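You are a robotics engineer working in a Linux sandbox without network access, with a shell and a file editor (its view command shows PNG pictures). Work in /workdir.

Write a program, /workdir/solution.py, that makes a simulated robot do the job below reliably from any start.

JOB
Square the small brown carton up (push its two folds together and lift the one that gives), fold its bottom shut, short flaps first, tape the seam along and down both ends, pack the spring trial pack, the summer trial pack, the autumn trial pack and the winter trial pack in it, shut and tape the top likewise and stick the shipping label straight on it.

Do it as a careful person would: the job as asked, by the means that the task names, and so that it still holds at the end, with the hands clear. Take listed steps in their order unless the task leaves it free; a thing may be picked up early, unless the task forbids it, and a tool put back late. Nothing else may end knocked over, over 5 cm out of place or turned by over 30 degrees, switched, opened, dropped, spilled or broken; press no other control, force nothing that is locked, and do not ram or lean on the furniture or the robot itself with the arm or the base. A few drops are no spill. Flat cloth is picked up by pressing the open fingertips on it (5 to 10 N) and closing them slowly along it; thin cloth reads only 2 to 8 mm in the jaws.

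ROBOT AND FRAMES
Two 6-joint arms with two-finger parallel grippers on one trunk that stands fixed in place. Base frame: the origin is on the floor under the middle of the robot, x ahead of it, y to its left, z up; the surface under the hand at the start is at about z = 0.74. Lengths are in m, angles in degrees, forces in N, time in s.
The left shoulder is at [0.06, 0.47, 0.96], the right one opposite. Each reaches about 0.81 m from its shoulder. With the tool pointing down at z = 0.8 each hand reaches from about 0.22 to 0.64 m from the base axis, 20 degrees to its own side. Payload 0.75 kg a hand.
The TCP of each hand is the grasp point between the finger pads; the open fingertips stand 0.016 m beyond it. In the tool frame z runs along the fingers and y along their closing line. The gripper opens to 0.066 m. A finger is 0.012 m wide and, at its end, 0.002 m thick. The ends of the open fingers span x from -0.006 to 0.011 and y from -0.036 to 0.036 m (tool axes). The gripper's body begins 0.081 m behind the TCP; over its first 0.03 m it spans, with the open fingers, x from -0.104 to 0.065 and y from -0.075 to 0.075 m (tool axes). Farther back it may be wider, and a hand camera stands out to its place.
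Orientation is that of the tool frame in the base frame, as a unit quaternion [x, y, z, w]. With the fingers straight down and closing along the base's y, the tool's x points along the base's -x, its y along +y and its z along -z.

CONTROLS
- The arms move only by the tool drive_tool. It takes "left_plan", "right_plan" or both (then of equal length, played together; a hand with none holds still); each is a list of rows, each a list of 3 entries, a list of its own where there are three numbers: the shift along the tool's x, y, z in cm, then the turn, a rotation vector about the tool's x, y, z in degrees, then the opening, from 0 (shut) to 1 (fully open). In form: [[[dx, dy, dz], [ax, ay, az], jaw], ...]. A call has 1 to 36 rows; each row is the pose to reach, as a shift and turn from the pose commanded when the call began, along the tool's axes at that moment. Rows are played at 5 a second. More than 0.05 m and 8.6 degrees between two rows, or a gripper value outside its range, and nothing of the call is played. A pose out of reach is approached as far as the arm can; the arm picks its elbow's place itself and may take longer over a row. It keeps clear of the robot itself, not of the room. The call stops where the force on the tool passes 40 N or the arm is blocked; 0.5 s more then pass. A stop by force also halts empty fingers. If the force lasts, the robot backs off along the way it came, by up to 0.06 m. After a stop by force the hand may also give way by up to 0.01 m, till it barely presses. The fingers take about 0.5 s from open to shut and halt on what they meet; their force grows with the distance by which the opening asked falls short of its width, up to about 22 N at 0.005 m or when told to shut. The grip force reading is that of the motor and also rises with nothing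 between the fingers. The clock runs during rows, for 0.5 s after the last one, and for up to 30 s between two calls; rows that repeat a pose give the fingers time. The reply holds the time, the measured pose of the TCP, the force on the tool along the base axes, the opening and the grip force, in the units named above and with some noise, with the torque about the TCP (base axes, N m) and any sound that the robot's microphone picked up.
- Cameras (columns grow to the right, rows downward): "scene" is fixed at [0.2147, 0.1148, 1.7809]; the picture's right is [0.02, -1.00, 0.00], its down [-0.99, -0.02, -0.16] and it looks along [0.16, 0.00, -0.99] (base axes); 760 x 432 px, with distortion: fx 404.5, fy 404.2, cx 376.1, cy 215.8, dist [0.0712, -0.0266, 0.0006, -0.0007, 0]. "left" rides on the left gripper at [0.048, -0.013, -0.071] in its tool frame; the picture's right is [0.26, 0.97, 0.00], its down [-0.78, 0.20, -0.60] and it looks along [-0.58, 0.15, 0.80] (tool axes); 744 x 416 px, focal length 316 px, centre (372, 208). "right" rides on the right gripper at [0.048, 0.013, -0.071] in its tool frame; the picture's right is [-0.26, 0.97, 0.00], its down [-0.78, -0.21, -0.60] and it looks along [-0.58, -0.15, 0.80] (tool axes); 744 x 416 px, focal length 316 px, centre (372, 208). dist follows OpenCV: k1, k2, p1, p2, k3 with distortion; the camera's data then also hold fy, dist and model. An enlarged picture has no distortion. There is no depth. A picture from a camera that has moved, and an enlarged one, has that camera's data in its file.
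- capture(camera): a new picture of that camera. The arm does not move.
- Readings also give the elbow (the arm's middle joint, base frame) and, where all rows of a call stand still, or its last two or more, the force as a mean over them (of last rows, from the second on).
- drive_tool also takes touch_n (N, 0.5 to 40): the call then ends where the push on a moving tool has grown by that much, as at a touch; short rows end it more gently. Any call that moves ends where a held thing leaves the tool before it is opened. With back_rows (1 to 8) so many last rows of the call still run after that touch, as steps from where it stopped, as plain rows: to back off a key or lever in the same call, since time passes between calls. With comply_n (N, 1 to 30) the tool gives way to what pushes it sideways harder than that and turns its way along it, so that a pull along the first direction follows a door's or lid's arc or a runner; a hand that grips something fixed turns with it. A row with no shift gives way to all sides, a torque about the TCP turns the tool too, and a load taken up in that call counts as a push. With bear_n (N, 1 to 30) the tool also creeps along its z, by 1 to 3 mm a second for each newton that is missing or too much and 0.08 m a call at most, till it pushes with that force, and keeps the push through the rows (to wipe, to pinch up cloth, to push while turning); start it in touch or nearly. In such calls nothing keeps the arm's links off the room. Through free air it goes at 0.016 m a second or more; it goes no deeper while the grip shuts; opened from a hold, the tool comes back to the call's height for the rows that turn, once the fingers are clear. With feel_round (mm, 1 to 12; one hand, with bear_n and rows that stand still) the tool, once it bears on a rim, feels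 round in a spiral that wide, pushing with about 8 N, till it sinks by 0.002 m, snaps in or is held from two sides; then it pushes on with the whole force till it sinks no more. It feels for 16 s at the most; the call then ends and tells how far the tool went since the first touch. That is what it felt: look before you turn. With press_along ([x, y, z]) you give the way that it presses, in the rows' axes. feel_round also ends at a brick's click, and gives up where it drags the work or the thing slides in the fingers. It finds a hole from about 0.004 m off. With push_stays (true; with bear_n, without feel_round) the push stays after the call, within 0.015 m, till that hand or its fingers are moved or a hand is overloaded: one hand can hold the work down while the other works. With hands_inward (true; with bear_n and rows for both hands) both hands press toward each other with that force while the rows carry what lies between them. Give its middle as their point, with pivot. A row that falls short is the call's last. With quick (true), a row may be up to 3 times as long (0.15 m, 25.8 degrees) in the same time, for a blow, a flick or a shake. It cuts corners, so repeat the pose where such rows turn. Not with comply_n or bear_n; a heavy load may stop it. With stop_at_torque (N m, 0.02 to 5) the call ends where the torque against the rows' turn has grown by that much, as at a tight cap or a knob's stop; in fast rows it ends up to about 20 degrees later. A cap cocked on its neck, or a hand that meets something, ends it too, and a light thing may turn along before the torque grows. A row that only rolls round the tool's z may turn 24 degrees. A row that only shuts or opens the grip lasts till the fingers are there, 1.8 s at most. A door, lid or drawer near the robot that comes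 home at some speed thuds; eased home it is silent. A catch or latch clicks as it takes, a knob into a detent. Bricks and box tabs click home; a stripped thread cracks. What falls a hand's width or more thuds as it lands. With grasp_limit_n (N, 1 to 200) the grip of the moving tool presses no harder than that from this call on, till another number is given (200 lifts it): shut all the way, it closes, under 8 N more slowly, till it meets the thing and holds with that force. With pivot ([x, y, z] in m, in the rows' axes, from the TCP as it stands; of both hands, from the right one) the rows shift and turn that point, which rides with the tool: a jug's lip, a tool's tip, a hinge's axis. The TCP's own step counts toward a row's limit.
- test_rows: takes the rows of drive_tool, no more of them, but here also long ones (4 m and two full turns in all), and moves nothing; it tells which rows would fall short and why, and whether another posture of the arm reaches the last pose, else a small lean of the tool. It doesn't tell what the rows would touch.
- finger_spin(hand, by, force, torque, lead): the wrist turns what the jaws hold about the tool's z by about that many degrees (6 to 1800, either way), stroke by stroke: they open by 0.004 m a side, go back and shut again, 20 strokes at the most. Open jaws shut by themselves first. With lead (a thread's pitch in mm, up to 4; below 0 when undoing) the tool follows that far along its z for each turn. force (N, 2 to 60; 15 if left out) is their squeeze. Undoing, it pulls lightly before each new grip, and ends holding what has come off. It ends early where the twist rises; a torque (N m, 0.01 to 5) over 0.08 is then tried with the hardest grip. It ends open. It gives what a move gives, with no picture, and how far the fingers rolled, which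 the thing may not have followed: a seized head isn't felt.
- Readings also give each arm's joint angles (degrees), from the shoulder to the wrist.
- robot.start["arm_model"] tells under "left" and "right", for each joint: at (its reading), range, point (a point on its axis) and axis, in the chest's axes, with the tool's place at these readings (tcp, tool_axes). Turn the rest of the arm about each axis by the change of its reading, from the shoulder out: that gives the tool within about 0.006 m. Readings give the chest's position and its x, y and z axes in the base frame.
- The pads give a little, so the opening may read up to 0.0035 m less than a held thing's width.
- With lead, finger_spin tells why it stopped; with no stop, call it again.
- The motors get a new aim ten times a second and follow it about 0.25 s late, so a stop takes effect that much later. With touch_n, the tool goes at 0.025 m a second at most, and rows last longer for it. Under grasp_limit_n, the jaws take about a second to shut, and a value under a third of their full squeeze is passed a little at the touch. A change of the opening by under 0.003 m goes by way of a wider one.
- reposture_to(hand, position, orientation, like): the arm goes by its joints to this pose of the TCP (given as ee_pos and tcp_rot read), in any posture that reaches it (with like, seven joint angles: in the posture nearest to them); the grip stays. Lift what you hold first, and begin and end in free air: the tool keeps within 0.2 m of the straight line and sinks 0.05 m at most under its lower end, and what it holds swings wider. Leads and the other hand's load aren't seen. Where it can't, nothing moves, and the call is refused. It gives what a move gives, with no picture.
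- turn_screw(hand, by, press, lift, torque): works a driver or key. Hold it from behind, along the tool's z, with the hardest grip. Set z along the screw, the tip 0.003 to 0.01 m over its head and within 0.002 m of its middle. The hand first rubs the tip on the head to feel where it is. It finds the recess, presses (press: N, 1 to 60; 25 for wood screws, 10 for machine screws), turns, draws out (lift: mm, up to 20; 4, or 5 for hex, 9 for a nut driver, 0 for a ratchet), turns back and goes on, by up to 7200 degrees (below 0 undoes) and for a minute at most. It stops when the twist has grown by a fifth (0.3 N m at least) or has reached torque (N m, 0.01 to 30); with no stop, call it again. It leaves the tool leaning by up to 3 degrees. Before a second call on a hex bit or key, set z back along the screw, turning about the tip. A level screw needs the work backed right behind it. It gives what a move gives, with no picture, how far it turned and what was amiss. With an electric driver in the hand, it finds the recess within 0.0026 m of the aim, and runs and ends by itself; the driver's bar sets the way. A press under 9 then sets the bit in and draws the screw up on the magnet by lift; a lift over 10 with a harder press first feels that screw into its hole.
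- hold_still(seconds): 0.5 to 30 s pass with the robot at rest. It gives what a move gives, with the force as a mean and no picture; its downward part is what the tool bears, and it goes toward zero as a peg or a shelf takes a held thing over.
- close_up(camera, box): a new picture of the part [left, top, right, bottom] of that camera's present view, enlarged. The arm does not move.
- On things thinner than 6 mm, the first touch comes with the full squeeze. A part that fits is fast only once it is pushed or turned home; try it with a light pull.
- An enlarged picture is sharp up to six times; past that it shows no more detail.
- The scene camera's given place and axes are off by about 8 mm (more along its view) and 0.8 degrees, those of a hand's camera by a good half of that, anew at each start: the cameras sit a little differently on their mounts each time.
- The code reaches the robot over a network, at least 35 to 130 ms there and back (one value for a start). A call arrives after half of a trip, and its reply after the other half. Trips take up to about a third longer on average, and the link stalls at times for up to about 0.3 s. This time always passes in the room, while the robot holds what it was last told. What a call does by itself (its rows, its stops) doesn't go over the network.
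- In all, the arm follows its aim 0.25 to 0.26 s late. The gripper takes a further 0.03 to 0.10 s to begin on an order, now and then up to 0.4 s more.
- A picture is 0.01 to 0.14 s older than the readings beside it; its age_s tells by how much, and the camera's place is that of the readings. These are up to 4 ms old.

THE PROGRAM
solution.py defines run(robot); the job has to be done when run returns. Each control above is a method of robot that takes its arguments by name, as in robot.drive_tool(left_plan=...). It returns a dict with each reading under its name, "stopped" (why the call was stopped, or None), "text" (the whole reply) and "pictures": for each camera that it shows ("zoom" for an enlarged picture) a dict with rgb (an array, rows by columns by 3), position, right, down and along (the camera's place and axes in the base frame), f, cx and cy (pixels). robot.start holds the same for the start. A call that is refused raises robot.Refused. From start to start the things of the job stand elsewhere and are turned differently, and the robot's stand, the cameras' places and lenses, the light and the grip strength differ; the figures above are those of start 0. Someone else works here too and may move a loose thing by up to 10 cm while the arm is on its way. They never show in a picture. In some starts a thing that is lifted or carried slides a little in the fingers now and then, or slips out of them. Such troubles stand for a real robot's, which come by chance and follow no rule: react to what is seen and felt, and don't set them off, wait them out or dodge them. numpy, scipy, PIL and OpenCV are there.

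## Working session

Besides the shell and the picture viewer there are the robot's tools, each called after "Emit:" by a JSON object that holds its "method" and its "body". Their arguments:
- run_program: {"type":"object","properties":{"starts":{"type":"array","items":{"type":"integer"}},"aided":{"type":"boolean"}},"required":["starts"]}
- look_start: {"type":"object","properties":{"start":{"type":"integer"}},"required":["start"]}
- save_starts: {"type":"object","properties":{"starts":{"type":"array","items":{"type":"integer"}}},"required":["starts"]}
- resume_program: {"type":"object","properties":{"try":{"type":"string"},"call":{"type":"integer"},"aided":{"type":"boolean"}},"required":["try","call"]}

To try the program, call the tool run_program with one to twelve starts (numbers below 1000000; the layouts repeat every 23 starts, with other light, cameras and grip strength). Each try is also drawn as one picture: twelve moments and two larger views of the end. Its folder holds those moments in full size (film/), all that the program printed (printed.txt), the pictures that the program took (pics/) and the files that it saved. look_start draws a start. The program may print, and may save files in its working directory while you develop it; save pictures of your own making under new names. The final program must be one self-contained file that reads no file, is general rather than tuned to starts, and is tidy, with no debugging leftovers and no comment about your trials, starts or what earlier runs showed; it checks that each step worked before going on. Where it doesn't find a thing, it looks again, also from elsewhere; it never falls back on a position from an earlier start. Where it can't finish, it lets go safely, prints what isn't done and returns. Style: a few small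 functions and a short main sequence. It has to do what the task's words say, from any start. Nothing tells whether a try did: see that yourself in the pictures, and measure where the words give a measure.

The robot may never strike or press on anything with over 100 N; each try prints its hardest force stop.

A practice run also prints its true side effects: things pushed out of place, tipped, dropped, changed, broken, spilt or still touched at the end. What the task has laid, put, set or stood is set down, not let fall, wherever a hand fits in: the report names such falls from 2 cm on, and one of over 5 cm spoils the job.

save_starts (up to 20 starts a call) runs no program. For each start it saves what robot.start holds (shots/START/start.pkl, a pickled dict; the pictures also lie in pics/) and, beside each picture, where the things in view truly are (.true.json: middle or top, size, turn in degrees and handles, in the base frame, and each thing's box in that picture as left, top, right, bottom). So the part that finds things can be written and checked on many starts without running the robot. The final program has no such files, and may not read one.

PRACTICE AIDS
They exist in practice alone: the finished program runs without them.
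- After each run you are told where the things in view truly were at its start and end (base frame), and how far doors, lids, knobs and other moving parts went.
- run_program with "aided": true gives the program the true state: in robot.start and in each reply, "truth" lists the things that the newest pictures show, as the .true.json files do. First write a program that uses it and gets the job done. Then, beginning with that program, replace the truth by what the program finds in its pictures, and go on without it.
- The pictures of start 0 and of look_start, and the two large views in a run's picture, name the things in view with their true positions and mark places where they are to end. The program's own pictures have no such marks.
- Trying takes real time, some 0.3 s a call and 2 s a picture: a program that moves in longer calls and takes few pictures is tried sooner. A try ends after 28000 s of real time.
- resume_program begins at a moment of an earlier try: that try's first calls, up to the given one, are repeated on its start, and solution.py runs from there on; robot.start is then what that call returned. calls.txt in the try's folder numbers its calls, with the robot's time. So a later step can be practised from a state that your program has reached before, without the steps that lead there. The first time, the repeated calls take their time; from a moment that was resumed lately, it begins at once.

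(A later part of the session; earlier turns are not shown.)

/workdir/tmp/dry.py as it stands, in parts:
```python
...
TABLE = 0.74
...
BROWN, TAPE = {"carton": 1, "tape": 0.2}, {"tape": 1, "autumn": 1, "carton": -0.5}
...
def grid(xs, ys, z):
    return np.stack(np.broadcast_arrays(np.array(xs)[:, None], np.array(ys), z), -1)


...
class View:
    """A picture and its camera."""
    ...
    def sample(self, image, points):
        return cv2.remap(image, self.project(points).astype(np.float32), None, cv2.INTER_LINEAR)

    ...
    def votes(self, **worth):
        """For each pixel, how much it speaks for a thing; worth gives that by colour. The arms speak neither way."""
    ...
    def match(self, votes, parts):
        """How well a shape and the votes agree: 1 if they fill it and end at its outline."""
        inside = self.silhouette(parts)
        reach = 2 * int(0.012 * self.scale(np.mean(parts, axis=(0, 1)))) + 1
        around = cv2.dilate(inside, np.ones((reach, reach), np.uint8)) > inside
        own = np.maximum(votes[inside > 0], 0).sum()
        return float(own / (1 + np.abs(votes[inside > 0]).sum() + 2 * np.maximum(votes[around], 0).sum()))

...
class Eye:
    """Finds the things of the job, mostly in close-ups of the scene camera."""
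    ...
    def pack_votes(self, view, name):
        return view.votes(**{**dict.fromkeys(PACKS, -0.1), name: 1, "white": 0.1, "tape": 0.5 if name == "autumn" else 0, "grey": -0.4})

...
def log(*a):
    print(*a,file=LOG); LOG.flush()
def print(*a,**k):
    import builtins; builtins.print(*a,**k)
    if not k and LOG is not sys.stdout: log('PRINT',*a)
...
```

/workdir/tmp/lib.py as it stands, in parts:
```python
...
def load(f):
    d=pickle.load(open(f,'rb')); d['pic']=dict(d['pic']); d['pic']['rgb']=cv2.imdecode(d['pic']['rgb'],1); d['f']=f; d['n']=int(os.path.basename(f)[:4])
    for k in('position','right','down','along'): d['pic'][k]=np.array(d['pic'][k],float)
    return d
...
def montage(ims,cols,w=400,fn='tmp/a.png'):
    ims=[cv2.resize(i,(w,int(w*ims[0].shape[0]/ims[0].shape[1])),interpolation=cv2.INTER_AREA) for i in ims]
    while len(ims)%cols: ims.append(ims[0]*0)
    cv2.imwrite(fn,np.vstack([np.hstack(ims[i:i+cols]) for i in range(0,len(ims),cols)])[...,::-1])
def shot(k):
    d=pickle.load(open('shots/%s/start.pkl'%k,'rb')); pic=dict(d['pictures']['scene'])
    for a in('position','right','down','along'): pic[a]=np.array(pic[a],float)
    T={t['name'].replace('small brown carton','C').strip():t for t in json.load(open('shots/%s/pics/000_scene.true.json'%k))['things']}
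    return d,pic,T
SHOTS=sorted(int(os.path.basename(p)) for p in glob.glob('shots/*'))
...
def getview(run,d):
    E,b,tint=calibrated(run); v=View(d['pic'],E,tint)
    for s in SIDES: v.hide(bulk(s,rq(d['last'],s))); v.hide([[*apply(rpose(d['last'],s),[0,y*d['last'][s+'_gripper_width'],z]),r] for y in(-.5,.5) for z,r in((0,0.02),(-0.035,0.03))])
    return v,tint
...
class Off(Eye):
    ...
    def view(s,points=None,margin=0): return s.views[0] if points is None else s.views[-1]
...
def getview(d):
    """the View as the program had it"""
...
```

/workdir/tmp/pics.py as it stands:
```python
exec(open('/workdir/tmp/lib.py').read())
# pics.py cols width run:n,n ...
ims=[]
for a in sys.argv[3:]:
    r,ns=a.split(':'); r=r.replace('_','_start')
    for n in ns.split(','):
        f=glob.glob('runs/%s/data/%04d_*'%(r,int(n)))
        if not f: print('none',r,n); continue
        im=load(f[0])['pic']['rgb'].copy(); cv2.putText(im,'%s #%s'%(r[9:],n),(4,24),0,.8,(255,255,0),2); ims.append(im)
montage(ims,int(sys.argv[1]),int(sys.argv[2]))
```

```bash
cd /workdir; grep -l "want \[125.*true" runs/*/log.txt | tr '\n' ' '; echo; cat > tmp/w4.py <<'E'
import re,glob,sys
for r in sorted(glob.glob('runs/%s_*'%sys.argv[1])):
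    rows=[]; 
    for l in open(r+'/log.txt'):
        m=re.match(r'   #(\d+) want \[ *(-?\d+) +(-?\d+) +(-?\d+)\].*read \[ *(-?\d+) +(-?\d+) +(-?\d+)\] true \[ *(-?\d+) +(-?\d+) +(-?\d+)\] phi (-?\d+) F \[ *(-?\d+)',l)
        if m and m.group(2)==sys.argv[2]: rows.append((list(map(int,m.groups())),'RIP' in l))
        elif rows and 'heard' not in l:
            print(r[5:8],r[14:],' '.join('%d/%d/%d/%d%s'%(abs(v[4]),v[8]-v[5],v[10],abs(v[11]),'*' if k else '') for v,k in rows)); rows=[]
E
for r in 094 095 096 097; do python3 tmp/w4.py $r 125; done | head -60
```

```text
runs/094_start21/log.txt runs/096_start230/log.txt runs/096_start231/log.txt runs/096_start233/log.txt runs/096_start236/log.txt runs/096_start239/log.txt runs/096_start246/log.txt runs/096_start252/log.txt runs/097_start231/log.txt runs/097_start233/log.txt runs/097_start234/log.txt runs/097_start236/log.txt runs/097_start238/log.txt runs/097_start239/log.txt runs/097_start242/log.txt runs/097_start244/log.txt runs/097_start246/log.txt 
094 21 110/0/22/8 110/0/21/6 110/2/21/6 109/1/21/6 109/2/20/6 109/2/20/4 109/2/20/3 109/2/20/7 109/0/20/2
094 21 118/5/24/17 117/3/25/16 115/9/23/11 114/13/23/9 114/12/23/7* 114/13/23/7* 114/12/23/8 114/11/23/6 114/11/22/5*
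094 21 118/-3/24/15 118/-3/24/17 118/-1/24/13 117/-1/23/12 116/-2/22/10* 116/-2/22/7* 115/0/21/9 115/-1/21/8 114/-1/21/5*
094 21 114/-1/22/15 114/-2/23/14 113/-1/22/11 112/-2/21/9* 112/-1/20/8* 111/-2/20/8 112/1/21/7 111/0/21/7* 111/-1/20/7
096 230 115/3/23/15* 109/4/20/9 107/3/19/8 106/2/20/8* 106/3/20/9 106/3/19/9* 106/3/20/8 76/1/34/4* 64/-2/34/1
096 230 111/4/21/13* 103/0/18/10* 102/0/17/8* 102/0/17/8* 102/0/17/8 102/2/17/8* 103/0/17/9 101/1/19/7* 72/0/32/1
096 231 113/2/23/15 110/1/21/9 108/2/21/9 108/1/21/8* 108/1/21/8* 108/0/21/8 108/0/21/8 107/2/21/8* 107/0/21/8
096 231 113/-1/23/16* 112/0/22/10 111/0/22/10* 111/0/22/10* 111/-1/22/9* 111/-1/22/10 111/0/22/10 110/0/21/10* 110/0/21/11
096 233 113/4/22/11 111/7/20/10 110/3/20/9 109/7/20/10* 109/6/20/8 109/3/20/8* 109/5/21/8 109/6/21/9 109/6/21/9*
096 233 112/2/22/15 108/1/20/8 107/-1/19/9 106/-2/20/9* 105/-3/19/9 105/-3/19/9* 105/0/19/8 105/-1/20/8* 104/0/19/8
096 233 113/1/21/13* 108/-2/19/9 105/-2/18/8* 105/-3/19/8* 105/-2/18/8* 105/-2/18/8 105/-2/18/7 105/-3/18/7* 105/-2/18/8
096 236 114/4/26/15 114/4/25/8 114/7/24/10* 114/6/24/10* 114/6/24/9 113/5/25/10 114/7/24/10* 114/7/24/10 113/6/24/11
096 236 114/1/23/14* 112/-1/22/9 111/0/22/10* 111/0/22/9* 111/0/22/10* 111/-1/22/9 111/-1/22/9 110/0/21/10* 110/-1/22/9
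096 239 115/-1/23/17 115/2/22/9 115/1/21/6* 115/2/21/5 115/3/21/3* 115/2/21/4 115/1/21/3 115/1/21/3* 115/1/21/4
096 239 114/-7/23/16 113/-4/23/10 113/-4/21/8* 113/-5/21/6 113/-5/21/6* 113/-4/21/6 112/-5/21/5 113/-4/21/5* 112/-5/21/4
096 239 111/-9/22/13 105/-11/19/9 103/-13/19/7 101/-13/19/6 101/-15/18/6 100/-17/18/6 100/-15/17/4 100/-17/18/4 69/-21/32/4
096 246 112/-4/22/13 108/-5/20/8 104/-8/19/7 104/-7/19/7 102/-11/19/7 102/-11/19/7 102/-10/19/7 101/-11/19/6 92/-15/22/7
096 252 114/5/23/15 110/4/21/9 107/1/20/9 107/0/21/9* 107/2/20/8* 107/3/20/9 106/1/20/8* 106/0/21/9 106/3/20/9
097 231 111/1/22/13 109/4/21/10 106/4/20/8 106/3/21/8* 105/3/20/7* 106/2/20/8 106/2/20/7 105/2/20/6* 104/3/20/7
097 233 111/4/22/13 109/4/20/9 107/3/19/8 107/3/20/7* 106/3/20/8* 106/3/20/9 106/3/20/8 106/3/20/8* 106/1/19/7
097 233 111/4/21/12 109/1/21/10 107/2/20/7 106/0/19/8* 106/1/20/8 106/3/20/7* 105/1/19/8 105/0/19/8* 105/0/19/7
097 234 113/7/22/13 108/4/20/9 106/5/19/8 106/5/19/9* 106/6/20/8 106/6/20/8 106/6/20/8 106/6/20/7* 106/7/19/8
097 236 113/3/24/14 113/4/24/10 113/3/24/8* 113/3/24/9 113/2/24/10* 113/4/24/9 113/5/24/9 113/5/24/8* 112/4/24/9
097 238 111/-1/23/14* 110/-3/22/10 109/-3/22/9 109/-3/22/9* 109/-2/22/8 108/0/22/10 108/-3/22/8* 108/-1/22/8 88/-1/33/2*
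097 239 105/-6/21/14 101/-7/19/7 97/-13/17/5 97/-12/18/7 97/-12/18/5 96/-13/17/6 95/-15/17/4 77/-17/32/1 67/-20/32/2
097 239 110/-3/22/15 106/-2/20/9 102/-9/19/7* 101/-9/18/6* 100/-10/19/6 99/-11/18/5 99/-12/18/5 99/-14/18/5 67/-21/31/1
097 242 110/1/23/14 102/-1/20/8 101/-1/20/7* 100/-1/20/7* 100/0/20/7 100/-1/20/7 100/-2/21/8* 99/-3/20/6 92/-7/23/5*
097 244 115/0/23/15 111/3/21/9 108/1/20/8 108/1/20/8* 107/-1/20/8* 106/-2/20/8 105/-2/20/7* 105/-3/20/8 103/-6/20/7
097 246 110/-10/22/10 106/-9/20/8 105/-12/20/7* 102/-14/19/9 101/-15/19/7 100/-17/19/7 100/-15/20/6 100/-17/18/6 70/-7/33/1
097 246 115/2/24/18 115/2/22/7 115/1/22/4* 114/4/22/4 114/3/22/3* 114/2/22/5 114/2/22/1 114/1/22/2* 114/2/22/4
```

```bash
cd /workdir; python3 - <<'E'
__name__='x'
exec(open('/workdir/tmp/lib.py').read())
for r in sorted(glob.glob('runs/099_*')):
    sw=[(l.split()[1],l.split()[5]) for l in open(r+'/log.txt') if 'held_gun' in l and 'NOT' not in l]
    if not sw: continue
    la=pickle.load(open(r+'/ck/%d.pkl'%(int(sw[0][0][1:])-1),'rb'))[0]['last']
    print(r[14:],'grip',la['right_finger_force'],'w',la['right_gripper_width'],' '.join('%s:%.0f'%(a,float(b)) for a,b in sw[:14]))
E
sed -n '/== 5 /,$p' runs/099_start267/log.txt | cut -c1-190 | head -40; sed -n '/== 1 /,$p' runs/099_start272/log.txt | cut -c1-160 | head -24;  sed -n '/== 1 /,/== 6 /p' runs/099_start268/log.txt | cut -c1-140 | grep -v "^   in \|force \|sunk" | head -60
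```

```text
242 grip 19.8 w 0.0219 #243:8 #245:7 #262:5 #264:5 #279:2 #281:2 #372:6 #374:8 #376:7 #392:5 #394:5 #410:2 #412:2 #472:7
255 grip 20.9 w 0.0214 #257:10 #260:10 #276:1 #278:1 #295:5 #298:6 #390:7 #392:10 #407:3 #424:2 #484:7 #486:10 #502:0 #519:-2
265 grip 32.9 w 0.0218 #234:-4 #236:-4 #253:-4 #505:-0 #507:-0 #524:1
266 grip 33.2 w 0.0218 #243:7 #245:6 #262:8 #609:5 #612:5 #629:3 #631:2
268 grip 30.6 w 0.0217 #341:-1 #343:-1 #360:-4 #362:-5 #379:-11 #382:-15 #444:-1 #460:-1 #698:-1 #700:-0 #717:-2 #720:-4 #737:-17 #820:-1
269 grip 26.7 w 0.0216 #236:-3 #238:-3 #255:-7 #257:-7 #542:1 #559:0
270 grip 20.3 w 0.0217 #230:10 #232:8 #248:4 #250:5 #266:3 #268:3 #361:8 #364:9 #366:8 #382:3 #384:4 #400:2 #402:3 #461:7
271 grip 30.9 w 0.0214 #226:7 #229:6 #245:5 #492:6 #494:6 #511:6 #514:6
273 grip 23.9 w 0.0219 #211:15 #213:17 #258:6 #260:5 #276:2 #278:3 #293:0 #393:6 #396:7 #412:6 #415:3 #431:2 #433:2 #522:5
274 grip 21.7 w 0.0218 #232:8 #235:7 #252:6 #267:2 #269:3 #519:8 #521:7 #538:4 #540:5 #557:1 #559:1 #651:7 #654:8 #671:5
== 5 squaring the carton up call 106 t 209.9
  tube #108 0.463 -0.088 -68 0.248 m0.97 1.5s
  tube #110 0.463 -0.087 -68 0.159 m0.97 1.5s
  tube #112 0.462 -0.088 -67 0.685 m0.97 0.3s
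  tube #120 0.430 -0.064 -91 3.0 m0.97 1.5s
  tube #122 0.430 -0.065 -91 4.0 m0.98 0.2s
{'left': np.float64(-0.0005756042693513264), 'right': np.float64(-7.800387168421796e-05)}
   in 0.028 [-1.2  1.8 -3. ] [0.  1.1 0.1] 0.4238
   in 0.022 [-2.5  1.6 -2.9] [-0.7  0.3  1.4] 0.4116
   in 0.016 [-3.6 -0.2 -3.1] [-0.9  0.5  1.1] 0.4004
   in 0.010 [-3.5 -0.6 -3.4] [-1.3  0.4 -0. ] 0.3887
   in 0.005 [-3.   0.3 -4.1] [-1.6  0.9  1.7] 0.3793
   in 0.000 [-3.2 -0.  -5.2] [-2.2  0.9  1.5] 0.3722
   in -0.005 [-3.2 -0.4 -8.3] [-2.8  0.2  4.9] 0.3719
  #138 drive_tool: stopped in row 3 (left hand): the arm was blocked (hand on something outside); the command | 
PRINT square up: stopped in row 3 (left hand): the arm was blocked (hand on something outside); the commanded pose is now the measured one
  tube #146 0.433 -0.055 -91 0.698 m0.97 1.8s
  tube #148 0.434 -0.054 -92 0.82 m0.97 1.5s
  tube #150 0.434 -0.056 -92 3.0 m0.97 0.3s
{'left': np.float64(-0.0006122415362704858), 'right': np.float64(0.00022611401461225533)}
   in 0.028 [ 4.5 -2.9 -3.3] [ 3.3 -0.2  1.5] 0.4355
   in 0.022 [ 6.  -1.6 -3.8] [3.4 0.3 1.5] 0.4232
   in 0.016 [ 6.  -1.7 -3.4] [3.2 0.2 1. ] 0.4118
   in 0.010 [ 6.  -2.1 -3.2] [ 3.1 -0.5  1.8] 0.3991
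   in 0.005 [ 6.  -2.1 -3.8] [3.5 0.5 0.1] 0.39
   in 0.000 [ 6.  -2.3 -3. ] [ 3.1 -0.4  1.6] 0.3786
   in -0.005 [ 6.  -2.5 -5.1] [ 3.4 -1.8  2.6] 0.3729
   in -0.010 [ 6.  -3.9 -7.9] [ 4.6 -0.8  4.9] 0.3729
  #166 drive_tool: stopped in row 2 (left hand): the arm was blocked (hand on something outside); the command | 
PRINT square up: stopped in row 2 (left hand): the arm was blocked (hand on something outside); the commanded pose is now the measured one
  tube #174 0.438 -0.047 -92 1.0 m0.97 1.6s
  tube #176 0.438 -0.047 -92 0.7 m0.97 1.6s
  tube #178 0.438 -0.048 -93 4.0 m0.97 0.4s
{'left': np.float64(-0.0007941587748283574), 'right': np.float64(-0.00015721458962236756)}
   in 0.028 [ 4.5 -3.6 -3.1] [ 3.2 -0.1  1.6] 0.4375
   in 0.022 [ 6.  -2.3 -3.9] [ 3.3  0.3 -0.2] 0.4226
   in 0.016 [ 6.  -2.1 -3.5] [ 3.1 -0.3  1.2] 0.4111
   in 0.010 [ 6.  -2.6 -4. ] [3.3 0.1 0.7] 0.398
   in 0.005 [ 6.  -2.1 -3.6] [ 3.2 -0.5  1.7] 0.3891
   in 0.000 [ 6.  -1.8 -3.8] [ 3.5 -0.5  2.3] 0.3797
== 1 making room call 51 t 134.5
  pack #53 spring 0.409 0.265 102 [0.052 0.09  0.04 ] m0.88 1.5s
== 2 making room call 54 t 134.5
  pack #56 summer 0.382 0.093 3 [0.052 0.09  0.04 ] m0.79 1.5s
  pack #59 summer 0.382 0.091 3 [0.052 0.09  0.04 ] m0.79 1.4s
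  stays 0.95 [ 0.0008  0.0375 -0.668 ]
  pack #66 summer 0.382 0.093 3 [0.052 0.09  0.04 ] m0.79 1.5s
  stays 0.95 [ 0.0002  0.0359 -0.8874]
  pack #73 summer 0.382 0.092 3 [0.052 0.09  0.04 ] m0.79 1.5s
  stays 0.95 [ 0.0003  0.0366 -0.5819]
  pack #80 summer 0.382 0.091 3 [0.052 0.09  0.04 ] m0.79 1.4s
  stays 0.87 [-0.0026  0.0362  7.0827]
  pack #87 summer 0.382 0.091 3 [0.052 0.09  0.04 ] m0.79 1.3s
  stays 0.95 [ 0.0007  0.0365 -0.8066]
PRINT set aside: the fingers do not get at the summer pack
  pack #100 summer 0.382 0.093 3 [0.052 0.09  0.04 ] m0.79 1.4s
  pack #103 summer 0.382 0.091 3 [0.052 0.09  0.04 ] m0.79 1.4s
  stays 0.95 [ 0.0003  0.0369 -0.1187]
  pack #110 summer 0.382 0.093 3 [0.052 0.09  0.04 ] m0.79 1.7s
  stays 0.95 [0.0002 0.0359 0.0518]
  pack #117 summer 0.382 0.092 3 [0.052 0.09  0.04 ] m0.79 1.5s
  stays 0.95 [ 0.0001  0.037  -0.3731]
  pack #124 summer 0.381 0.093 3 [0.052 0.09  0.04 ] m0.79 1.5s
  stays 0.95 [0.0004 0.0352 0.3626]
== 1 making room call 50 t 126.4
  pack #52 spring 0.277 0.341 162 [0.052 0.09  0.04 ] m0.90 1.6s
== 2 making room call 53 t 126.4
  pack #55 summer 0.334 0.151 166 [0.052 0.09  0.04 ] m0.89 1.7s
  pack #58 summer 0.334 0.151 166 [0.052 0.09  0.04 ] m0.89 1.5s
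  stays 0.78 [-0.0013 -0.0133  3.8444]
== 3 making room call 73 t 162.4
  pack #75 autumn 0.470 0.328 46 [0.052 0.09  0.04 ] m0.89 1.6s
== 4 making room call 76 t 162.4
  pack #78 winter 0.459 0.158 139 [0.052 0.09  0.04 ] m0.82 1.5s
  pack #81 winter 0.459 0.158 139 [0.052 0.09  0.04 ] m0.82 1.5s
  stays 0.71 [0.0008 0.0247 7.0778]
  pack #88 winter 0.459 0.158 139 [0.052 0.09  0.04 ] m0.82 1.4s
  stays 0.69 [0.0015 0.0227 7.3355]
  pack #95 winter 0.459 0.158 140 [0.052 0.09  0.04 ] m0.82 1.4s
  stays 0.69 [0.0022 0.0231 7.2102]
  pack #102 winter 0.460 0.158 140 [0.052 0.09  0.04 ] m0.82 1.4s
  stays 0.69 [0.0028 0.0189 6.6781]
  pack #109 winter 0.459 0.158 139 [0.052 0.09  0.04 ] m0.82 1.3s
  stays 0.69 [0.0013 0.0228 7.6958]
PRINT set aside: the fingers do not get at the winter pack
  pack #122 winter 0.459 0.158 139 [0.052 0.09  0.04 ] m0.82 1.4s
  pack #125 winter 0.459 0.158 139 [0.052 0.09  0.04 ] m0.82 1.5s
  stays 0.7 [0.0013 0.0271 8.2188]
  pack #132 winter 0.459 0.158 139 [0.052 0.09  0.04 ] m0.82 1.3s
  stays 0.68 [0.0026 0.015  7.3243]
== 5 squaring the carton up call 150 t 269.8
  tube #152 0.457 -0.065 -103 0.252 m0.97 1.7s
  tube #154 0.457 -0.064 -103 0.433 m0.97 1.5s
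  tube #156 0.457 -0.065 -104 0.522 m0.97 0.3s
  tube #164 0.412 -0.056 -92 0.078 m0.97 1.5s
  tube #166 0.411 -0.055 -92 0.095 m0.97 0.3s
{'left': np.float64(-0.003782280317376041), 'right': np.float64(-0.0025634935348933796)}
h -0.00014771355451137502 [-0.0213 -0.0189  0.0026] [-0.0025  0.0088  0.0012]
span 0.37350711503201384 0.0007726093554539792
h -0.0002472526640406869 [-0.0154 -0.0132  0.0019] [-0.0023  0.0078  0.0011]
span 0.37305322271743957 0.001249404143004007
h -4.747213178935006e-05 [-0.0222 -0.0198  0.0027] [-0.0021  0.0068  0.001 ]
span 0.37421816854745266 0.0013030934711195652
PRINT square up: the fold has not given
  tube #219 0.400 -0.055 -88 0.562 m0.97 1.8s
  tube #221 0.400 -0.054 -89 0.16 m0.97 1.7s
  tube #223 0.400 -0.052 -88 0.062 m0.97 0.2s
{'left': np.float64(-0.0038004094353344398), 'right': np.float64(-0.002628396905660524)}
h 0.002315559330249184 [-0.0207 -0.0187  0.0036] [-0.0026  0.0077  0.0009]
span 0.3733247396885077 0.004213051795281697
  tube #251 0.392 -0.077 -85 30.0 m0.97 1.5s
  tube #253 0.392 -0.074 -85 30.0 m0.97 0.3s
  tube #274 0.395 -0.067 -84 85.0 m0.98 1.6s
== 6 standing it on end call 274 t 453.4
```

```bash
cd /workdir; sed -n '1,/== 5 /p' runs/099_start267/log.txt | cut -c1-150 | tail -22; python3 - <<'E'
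__name__='x'
exec(open('/workdir/tmp/lib.py').read())
for n in range(134,141):
    la=pickle.load(open('runs/099_start267/ck/%d.pkl'%n,'rb'))[0]['last']
    print(n,la['left_ee_pos'],la['left_ft_force'],la['left_joint angles'],la['right_ft_force'],la['left_elbow'])
print(pickle.load(open('runs/099_start267/ck/138.pkl','rb'))[0]['last']['text'][:400])
E
python3 tmp/pics.py 3 520 099_272:55,56,62 099_268:78,84 099_267:146; ls runs/099_start267/film
```

```text
  edge 0.298 cam [ 0.2628 -0.2196  1.8089] rest [ 0.2672 -0.43  ]
  tube #44 0.462 -0.087 -68 0.436 m0.97 1.8s
  trim left [-0.0173 -0.0127 -2.9008] 0.943777859210968
  bias left [-1.2 -0.1  0.4  0.5  1.7  2.9]
  tube #48 0.462 -0.088 -68 0.137 m0.97 0.3s
  trim right [ 0.0018 -0.0049  0.3229] 0.9870749711990356
  bias right [ 0.7 -0.1  0.3  0.7 -2.4  0.3]
== 1 making room call 51 t 132.3
  pack #53 spring 0.408 0.300 29 [0.052 0.09  0.04 ] m0.94 0.9s
== 2 making room call 54 t 132.3
  pack #56 summer 0.400 0.140 111 [0.052 0.09  0.04 ] m0.91 0.8s
  pack #59 summer 0.400 0.140 111 [0.052 0.09  0.04 ] m0.91 0.8s
  stays 0.92 [-0.0019  0.0026 -0.5339]
== 3 making room call 76 t 165.7
  pack #78 autumn 0.541 0.343 13 [0.052 0.09  0.04 ] m0.91 0.8s
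== 4 making room call 79 t 165.7
  pack #81 winter 0.544 0.198 50 [0.052 0.09  0.04 ] m0.81 1.4s
  pack #84 winter 0.544 0.198 50 [0.052 0.09  0.04 ] m0.80 1.5s
  stays 0.8 [ 0.0031  0.0232 -0.7086]
  pack #91 winter 0.544 0.198 50 [0.052 0.09  0.04 ] m0.80 1.5s
  stays 0.78 [0.0031 0.016  0.3824]
== 5 squaring the carton up call 106 t 209.9
134 [0.4316, 0.0174, 0.7755] [-4.7, 5.3, 1.0] [43.7, 47.9, 0.0, 76.3, 34.3, 38.8, 14.2] [-2.7, -1.4, 2.2] [0.2488, 0.2909, 1.1179]
135 [0.4354, 0.0166, 0.7751] [-4.9, 8.4, 3.9] [43.5, 48.5, 0.0, 75.1, 33.8, 39.4, 15.3] [-5.9, -4.8, 4.5] [0.2528, 0.2898, 1.1137]
136 [0.4342, 0.0166, 0.7744] [8.5, 4.5, 4.5] [44.1, 47.6, 0.0, 77.0, 33.2, 36.4, 17.5] [0.4, -12.1, 5.8] [0.2482, 0.2865, 1.1223]
137 [0.4338, 0.0161, 0.7743] [8.5, 12.3, 6.5] [44.7, 47.4, 0.0, 77.3, 31.2, 35.6, 20.6] [-2.9, -17.3, 2.6] [0.2463, 0.2859, 1.1191]
138 [0.4335, 0.0164, 0.7743] [-1.1, 1.6, 2.1] [44.8, 47.2, 0.0, 77.5, 30.2, 35.2, 22.2] [1.0, 0.4, -0.6] [0.2451, 0.2873, 1.1209]
139 [0.4366, 0.0194, 0.7742] [-1.2, 2.1, 1.3] [44.5, 47.2, 0.0, 77.5, 30.2, 35.3, 22.3] [2.4, -1.7, -0.9] [0.2437, 0.2873, 1.1219]
140 [0.4309, 0.0384, 0.809] [4.3, -5.0, -3.5] [43.2, 40.7, 0.0, 82.6, 29.9, 37.7, 21.8] [1.8, 1.3, -2.9] [0.2398, 0.3038, 1.1478]
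clock: 252.3
left_ee_pos: [0.4335, 0.0164, 0.7743]
left_tcp_rot: [0.006, 0.968, -0.247, 0.038]
left_ft_force: [-1.1, 1.6, 2.1]
left_moment: [0.06, -0.03, 0.05]
left_gripper_width: 0.0659
left_finger_force: 0.0
left_joint angles: [44.8, 47.2, 0.0, 77.5, 30.2, 35.2, 22.2]
left_elbow: [0.2451, 0.2873, 1.1209]
right_ee_pos: [0.4202, -0.3332, 0.7607]
right_tcp_rot: [0.033, 0.997, 0.061, -0.016]
right_f
00_0s.png
01_38s.png
02_63s.png
03_121s.png
04_138s.png
05_168s.png
06_181s.png
07_230s.png
08_295s.png
09_336s.png
10_356s.png
11_390s.png
```

View /workdir/tmp/a.png

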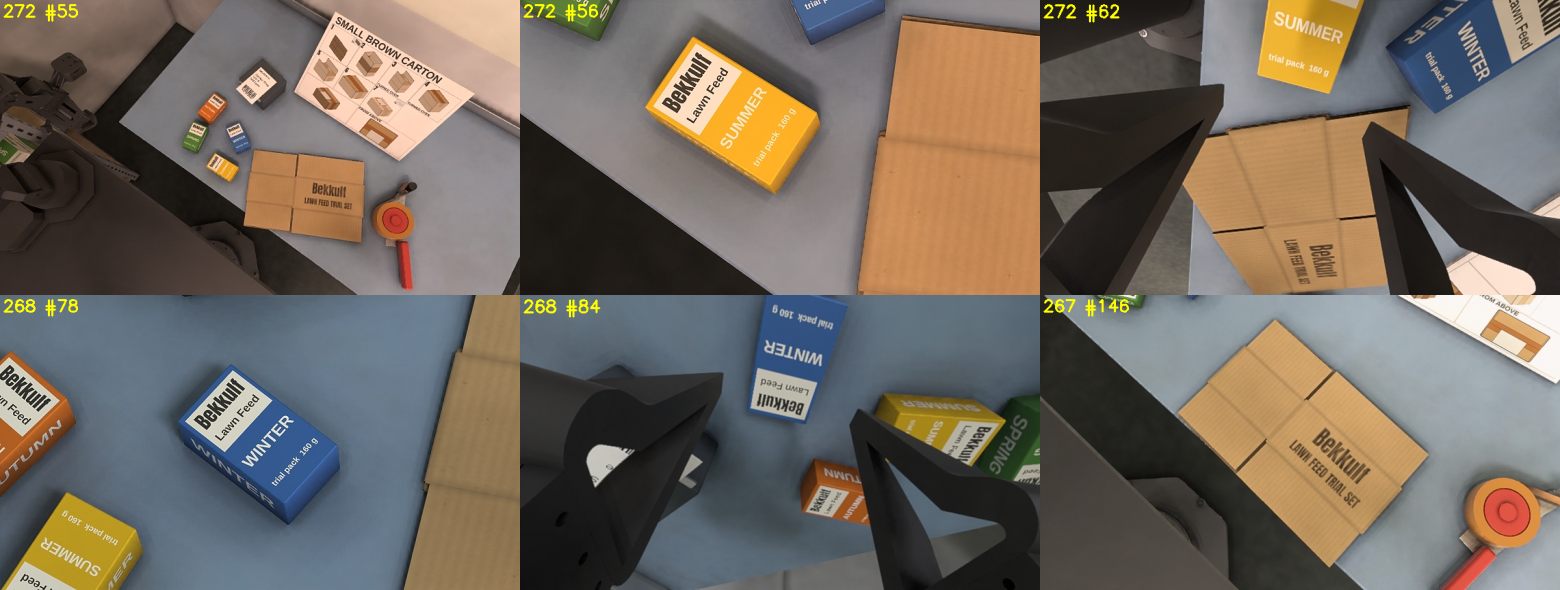

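```bash
cd /workdir; cat tmp/lib.py; cat > tmp/v1.py <<'E'
exec(open('/workdir/tmp/lib.py').read())
ims=[]
for r,n,name in (('099_start272',56,'summer'),('099_start268',84,'winter'),('099_start267',87,'winter')):
    d=load(glob.glob('runs/%s/data/%04d_*'%(r,n))[0]); eye,view=restore(d)
    v=eye.pack_votes(view,name); print(view.tint)
    ims+= [view.rgb.copy(),np.dstack([np.uint8(127+127*np.clip(v,-1,1))]*3)]
montage(ims,2,600)
E
grep -n "def restore\|def mk\|def view_of" tmp/lib.py
```

```text
import sys,os,glob,pickle,json
os.chdir('/workdir')
exec(''.join(open('src/%s.py'%n).read() for n in ('core','things','rig','eye','job') if os.path.exists('src/%s.py'%n)))
np.set_printoptions(precision=4, suppress=True, linewidth=200)
def log(*a): print(*a)
def load(f):
    d=pickle.load(open(f,'rb')); d['pic']=dict(d['pic']); d['pic']['rgb']=cv2.imdecode(d['pic']['rgb'],1); d['f']=f; d['n']=int(os.path.basename(f)[:4])
    for k in('position','right','down','along'): d['pic'][k]=np.array(d['pic'][k],float)
    return d
def files(run,pat='*'): return sorted(glob.glob('runs/%s/data/*%s*.pkl'%(run,pat)))
def proj(pic,P,E=np.eye(4)):
    """E: correction applied to the points (true base -> the camera's nominal world)"""
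    d=apply(E,P)-pic['position']
    x=d@pic['right']/(d@pic['along']); y=d@pic['down']/(d@pic['along'])
    if 'dist' in pic:
        k1,k2,p1,p2,k3=pic['dist']; r2=x*x+y*y; s=1+k1*r2+k2*r2*r2+k3*r2**3
        x,y=x*s+2*p1*x*y+p2*(r2+2*x*x),y*s+p1*(r2+2*y*y)+2*p2*x*y
    return np.stack([pic['cx']+pic['f']*x,pic['cy']+pic.get('fy',pic['f'])*y],-1)
def rpose(last,s):
    T=shift(last[s+'_ee_pos']); T[:3,:3]=Rotation.from_quat(last[s+'_tcp_rot']).as_matrix(); return T
def rq(last,s): return np.delete(np.array(last[s+'_joint angles'],float),2)
CUBE=np.array([[a,b,c] for a in(-.5,.5) for b in(-.5,.5) for c in(-.5,.5)])
def corr(v,c): return shift(c)@twist(v)@shift(-c)
def truecam(run,verbose=False):
    fn='runs/%s/truecam.npy'%run
    if os.path.exists(fn) and not verbose: return np.load(fn)
    obs=[]; k=run.split('start')[1]
    pic=json.load(open('shots/%s/pics/000_scene.json'%k))
    for a in('position','right','down','along'): pic[a]=np.array(pic[a],float)
    for t in json.load(open('shots/%s/pics/000_scene.true.json'%k))['things']:
        if 'box' in t and len(t.get('size',''))==3 and t.get('tilt',0)<=2 and t['name'] not in('red tape gun','leaflet'):
            obs.append((pic,apply(place(*t['centre'][:2],t['yaw'],t['centre'][2]),CUBE*t['size']),np.array(t['box'],float),t['name']))
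    c=obs[0][0]['position']
    def res(v):
        E=corr(v,c); r=[]
        for pic,P,b,n in obs:
            uv=proj(pic,P,E); e=(np.r_[uv.min(0),uv.max(0)]-b)/pic['f']*1000*np.linalg.norm(P[0]-c)
            e[(b<=1)|(b>=np.array([757,429,757,429]))]=0; r.append(e)
        return np.r_[np.concatenate(r),v[:3]/0.008,v[3:]/0.6]
    s=least_squares(res,np.zeros(6),loss='cauchy',f_scale=1.5,x_scale=[.01,.01,.01,1,1,1])
    if verbose: print(run,len(obs),s.x,'med',np.median(np.abs(s.fun)).round(2),'shift at table',(1000*(apply(corr(s.x,c),[0.38,0,0.85])-[0.38,0,0.85])).round(1),'cam',c)
    if verbose>1: print(np.c_[s.fun[:-6].reshape(-1,4).round(1)],[o[3] for o in obs])
    np.save(fn,corr(s.x,c)); return corr(s.x,c)
def montage(ims,cols,w=400,fn='tmp/a.png'):
    ims=[cv2.resize(i,(w,int(w*ims[0].shape[0]/ims[0].shape[1])),interpolation=cv2.INTER_AREA) for i in ims]
    while len(ims)%cols: ims.append(ims[0]*0)
    cv2.imwrite(fn,np.vstack([np.hstack(ims[i:i+cols]) for i in range(0,len(ims),cols)])[...,::-1])
def shot(k):
    d=pickle.load(open('shots/%s/start.pkl'%k,'rb')); pic=dict(d['pictures']['scene'])
    for a in('position','right','down','along'): pic[a]=np.array(pic[a],float)
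    T={t['name'].replace('small brown carton','C').strip():t for t in json.load(open('shots/%s/pics/000_scene.true.json'%k))['things']}
    return d,pic,T
SHOTS=sorted(int(os.path.basename(p)) for p in glob.glob('shots/*'))
def calibrated(run):
    fn='runs/%s/cal.pkl'%run
    if os.path.exists(fn): return pickle.load(open(fn,'rb'))
    O=[]
    for f in files(run,'calleft')+files(run,'calright'):
        d=load(f); s=d['tag'][3:]; T=rpose(d['last'],s); v=View(d['pic'],tint=(0,1)); o=v.camera[:3,3]
        if np.linalg.norm(np.cross(unit(T[:3,3]-o),T[:3,2]))<0.5: continue
        p,sc=v.wedge(apply(T,finger_shape(0)),0.035); p=p+v.project(apply(T,TIP*Z))
        if sc>0.62: O.append((s,rq(d['last'],s),T,v,p))
    def res(x):
        E=inv(corr(x[:6],o)); r=[(v.project(apply(E@biased(s,T,x[6:12] if s=='left' else x[12:],q),TIP*Z))-p)/v.scale(T[:3,3])*2000 for s,q,T,v,p in O]
        return np.r_[np.ravel(r),x[:3]/0.007,x[3:6]/0.55,x[6:]/np.tile([.85,.3,.4,1.5,1.3,1.5],2)]
    s=least_squares(res,np.zeros(18),loss='soft_l1',x_scale=np.r_[[.01]*3,[1]*15]); print(run,len(O),'rms',np.sqrt(np.mean(s.fun[:-18]**2)).round(2),'max',np.abs(s.fun[:-18]).max().round(1),(s.x[:3]*1000).round(0),s.x[3:].round(1))
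    E=corr(s.x[:6],o); r=(E,{'left':s.x[6:12],'right':s.x[12:]},View(load(files(run,'cal0')[0])['pic'],E).table_colour()); pickle.dump(r,open(fn,'wb')); return r
def getview(run,d):
    E,b,tint=calibrated(run); v=View(d['pic'],E,tint)
    for s in SIDES: v.hide(bulk(s,rq(d['last'],s))); v.hide([[*apply(rpose(d['last'],s),[0,y*d['last'][s+'_gripper_width'],z]),r] for y in(-.5,.5) for z,r in((0,0.02),(-0.035,0.03))])
    return v,tint
def draw(v,parts,txt='',votes=None):
    im=v.rgb.copy() if votes is None else cv2.cvtColor(np.uint8(127+127*np.clip(votes,-1,1)),cv2.COLOR_GRAY2RGB)
    for p in v.project(parts): cv2.polylines(im,[cv2.convexHull(np.int32(p*16))],True,(255,0,255),1,cv2.LINE_AA,4)
    cv2.putText(im,txt,(4,24),0,.8,(255,255,0),2); return im
RUNS=[r[5:] for r in sorted(glob.glob('runs/086_*'))]
class Off(Eye):
    def __init__(s,views,tint): s.views=list(views); s.tint=tint; s.packed=set()
    def view(s,points=None,margin=0): return s.views[0] if points is None else s.views[-1]
    def hand_view(s,side): return s.views[-1]
def twall(t):
    for k in('C left wall','C right wall'):
        if k in t: return t[k]['now']
    if 'C back wall' in t: return 180-t['C back wall']['now']
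def tC(t):
    if 'C' in t: c=t['C']; return place(*c['centre'][:2],c['yaw'])
    c=t['C inside']; return place(*c['top'][:2],c['yaw'])@shift(0,0.045,0)
def tB(t):
    if 'C' in t:
        c=t['C']; up=c['centre'][2]>0.83; a=twall(t) or 90
        return place(c['centre'][0],c['centre'][1],c['yaw'],0.917 if up else 0.845)@shift(0.075*cosd(a),0.0768*sind(a) if up else -0.0768*sind(a),0)
    t=t['C inside']; return place(t['top'][0],t['top'][1],t['yaw'],0.917 if t['top'][2]>0.88 else 0.845)
def tflaps(d):
    up=tB(d['now'])[2,3]>0.88; w='bottom' if up else 'top'
    return [round(d['truth'].get('C %s %s flap'%(n,w),{}).get('now',0)) for n in ('front' if up else 'back','right','back' if up else 'front','left')]
def getview(d):
    """the View as the program had it"""
    e=d['eye']; cam=d['camera']
    if cam=='scene':
        v=View(d['pic'],e['error'],e['tints']['scene'])
        for s in SIDES:
            T=biased(s,rpose(d['last'],s),d['bias'][s],rq(d['last'],s))
            v.hide(bulk(s,rq(d['last'],s))); v.hide([[*apply(T,[0,y*d['last'][s+'_gripper_width'],z]),0.02-z/3] for y in(-.5,.5) for z in(0,-0.035)])
    else:
        R=rpose(d['last'],cam); v=View(d['pic'],biased(cam,R,d['bias'][cam],rq(d['last'],cam))@inv(R),e['tints'].get(cam)); v.hidden[:]=1
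    return v
```

```bash
cd /workdir; cat > tmp/v1.py <<'E'
exec(open('/workdir/tmp/lib.py').read())
ims=[]
for r,n,name in (('099_start272',56,'summer'),('099_start268',84,'winter'),('099_start267',87,'winter')):
    d=load(glob.glob('runs/%s/data/%04d_*'%(r,n))[0]); view=getview(d)
    v=Eye.pack_votes(None,view,name); print(view.tint,d['eye']['tints'])
    ims+= [view.rgb.copy(),np.dstack([np.uint8(127+127*np.clip(v,-1,1))]*3)]
montage(ims,2,560)
E
python3 tmp/v1.py
```

```text
(array([-0.0826,  0.1765], dtype=float32), np.float32(100.07137)) {'scene': (array([-0.0826,  0.1765], dtype=float32), np.float32(100.07137)), 'left': (array([-0.053 ,  0.0558], dtype=float32), np.float32(109.93022)), 'right': (array([-0.1963,  0.1385], dtype=float32), np.float32(156.01761))}
(array([-0.1365,  0.1002], dtype=float32), np.float32(117.88899)) {'scene': (array([-0.1531,  0.1165], dtype=float32), np.float32(113.60693)), 'left': (array([-0.1365,  0.1002], dtype=float32), np.float32(117.88899)), 'right': (array([-0.1118,  0.0807], dtype=float32), np.float32(112.12599))}
(array([-0.0723,  0.1536], dtype=float32), np.float32(125.73274)) {'scene': (array([-0.0777,  0.036 ], dtype=float32), np.float32(103.21238)), 'left': (array([-0.0723,  0.1536], dtype=float32), np.float32(125.73274)), 'right': (array([-0.078 ,  0.0344], dtype=float32), np.float32(145.83554))}
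```

View /workdir/tmp/a.png

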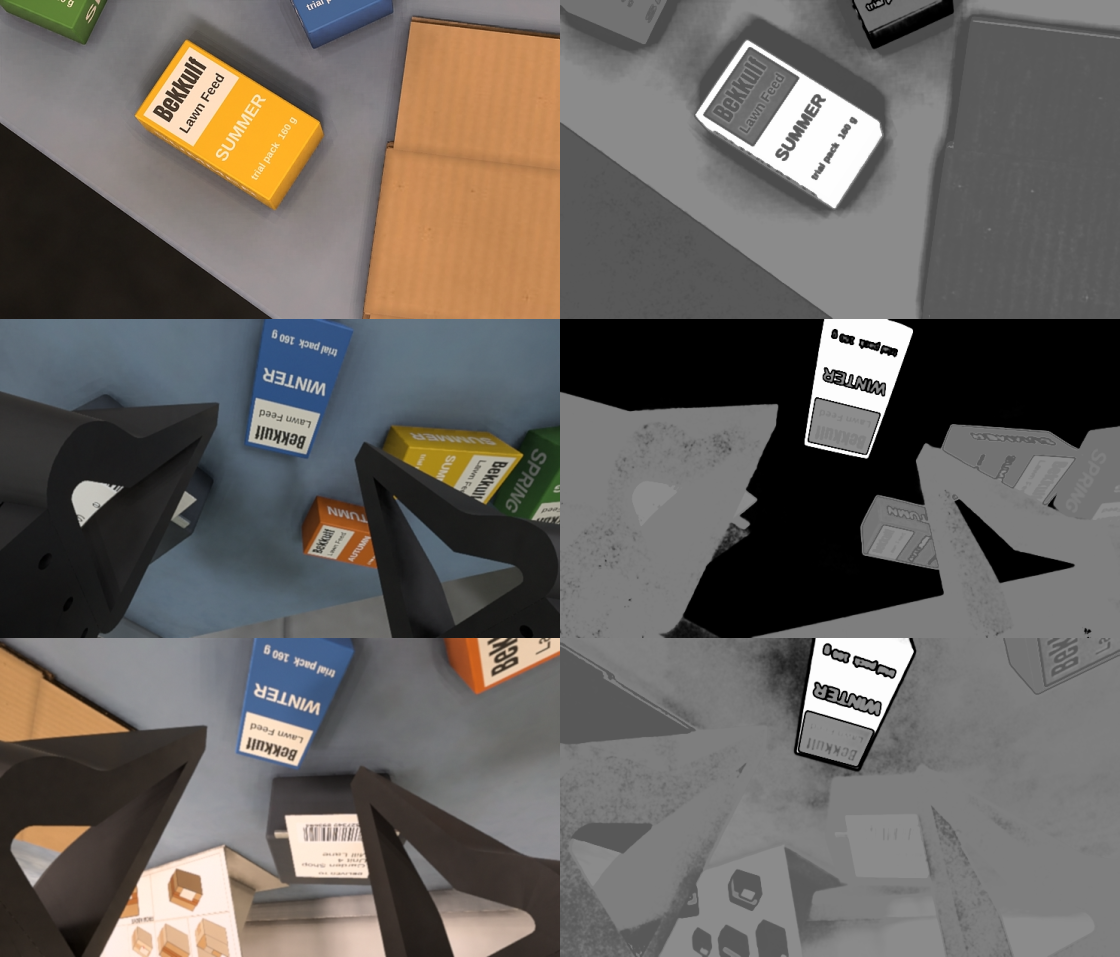

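```bash
cd /workdir; cat > tmp/v2.py <<'E'
exec(open('/workdir/tmp/lib.py').read())
def new(self):
    points = grid(np.arange(0.33, 0.62, 0.005), np.arange(-0.55, 0.45, 0.005), TABLE)
    chroma, light = self.sample(self.chroma, points), self.sample(self.light, points)
    lit = light > 0.5 * np.percentile(light[light > 0], 75)
    counts, reds, blues = np.histogram2d(*chroma[lit].T, bins=50, range=[[-0.4, 0.1], [-0.15, 0.35]])
    i, j = np.unravel_index(cv2.GaussianBlur(counts, (0, 0), 2).argmax(), counts.shape)
    blue = lit & (np.linalg.norm(chroma - [reds[i], blues[j]], axis=2) < 0.09)
    return np.median(chroma[blue], axis=0), np.median(light[blue]), blue.sum()/lit.sum()
rows=[]; seen=set()
for k in SHOTS:
    d,pic,T=shot(k); v=View(pic); rows.append((str(k),'scene',v))
for r in sorted(glob.glob('runs/09[5-9]_*')):
    st=r.split('start')[1]
    if st in seen: continue
    seen.add(st)
    for f in glob.glob(r+'/data/*trim_wrist_[lr]*'):
        d=load(f); rows.append((st,d['camera'],View(d['pic'])))
    f=glob.glob(r+'/data/*find_edge_scene*')
    if f: rows.append((st,'scene',View(load(f[0])['pic'])))
A=[]
for k,c,v in rows:
    a=v.tint; b=new(v); A.append([*b[0],b[2]])
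    if np.linalg.norm(a[0]-b[0])>0.02 or abs(a[1]/b[1]-1)>0.1: print(k,c,a[0].round(2),round(a[1]),b[0].round(2),round(b[1]),round(b[2],2))
A=np.array(A); print(len(A),np.percentile(A,[0,1,10,50,90,99,100],axis=0).round(2).T)
E
python3 tmp/v2.py
```

```text
17 scene [-0.06  0.03] 117 [-0.03  0.02] 113 0.38
234 right [-0.22  0.15] 110 [-0.25  0.18] 118 0.34
267 left [-0.05  0.11] 127 [0.   0.01] 132 0.38
272 left [-0.05  0.06] 109 [-0.03  0.04] 109 0.37
272 scene [-0.09  0.18] 114 [0.04 0.01] 123 0.52
274 right [-0.1   0.05] 133 [ 0.03 -0.03] 98 0.2
192 [[-0.25 -0.23 -0.19 -0.14 -0.09  0.01  0.04]
 [-0.03  0.01  0.04  0.1   0.15  0.18  0.2 ]
 [ 0.2   0.29  0.4   0.5   0.62  0.68  0.69]]
```

```bash
cd /workdir; sed -i 's/i, j = np.unravel_index(cv2.GaussianBlur(counts, (0, 0), 2).argmax(), counts.shape)/i, j = np.unravel_index((cv2.GaussianBlur(counts, (0, 0), 2) * np.exp(5 * (blues[:-1] - reds[:-1, None]))).argmax(), counts.shape)/' tmp/v2.py; cat >> tmp/v2.py <<'E'
ims=[]
for k,c,v in rows:
    if (k,c) in (('274','right'),('267','left'),('272','left'),('272','scene'),('17','scene'),('234','right')):
        v.tint=new(v)[:2]; ims+=[v.rgb.copy(),np.dstack([np.uint8(127+127*np.clip(v.votes(**BROWN),-1,1))]*3)]
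montage(ims,4,380)
E
python3 tmp/v2.py
```

```text
17 scene [-0.06  0.03] 117 [-0.03  0.02] 113 0.37
234 right [-0.22  0.15] 110 [-0.25  0.18] 118 0.34
267 left [-0.05  0.11] 127 [0.   0.01] 132 0.38
272 left [-0.05  0.06] 109 [-0.03  0.04] 109 0.36
272 scene [-0.09  0.18] 114 [0.04 0.01] 123 0.52
192 [[-0.25 -0.23 -0.19 -0.14 -0.09 -0.03  0.04]
 [ 0.01  0.01  0.04  0.1   0.15  0.18  0.2 ]
 [ 0.28  0.3   0.4   0.5   0.62  0.68  0.69]]
```

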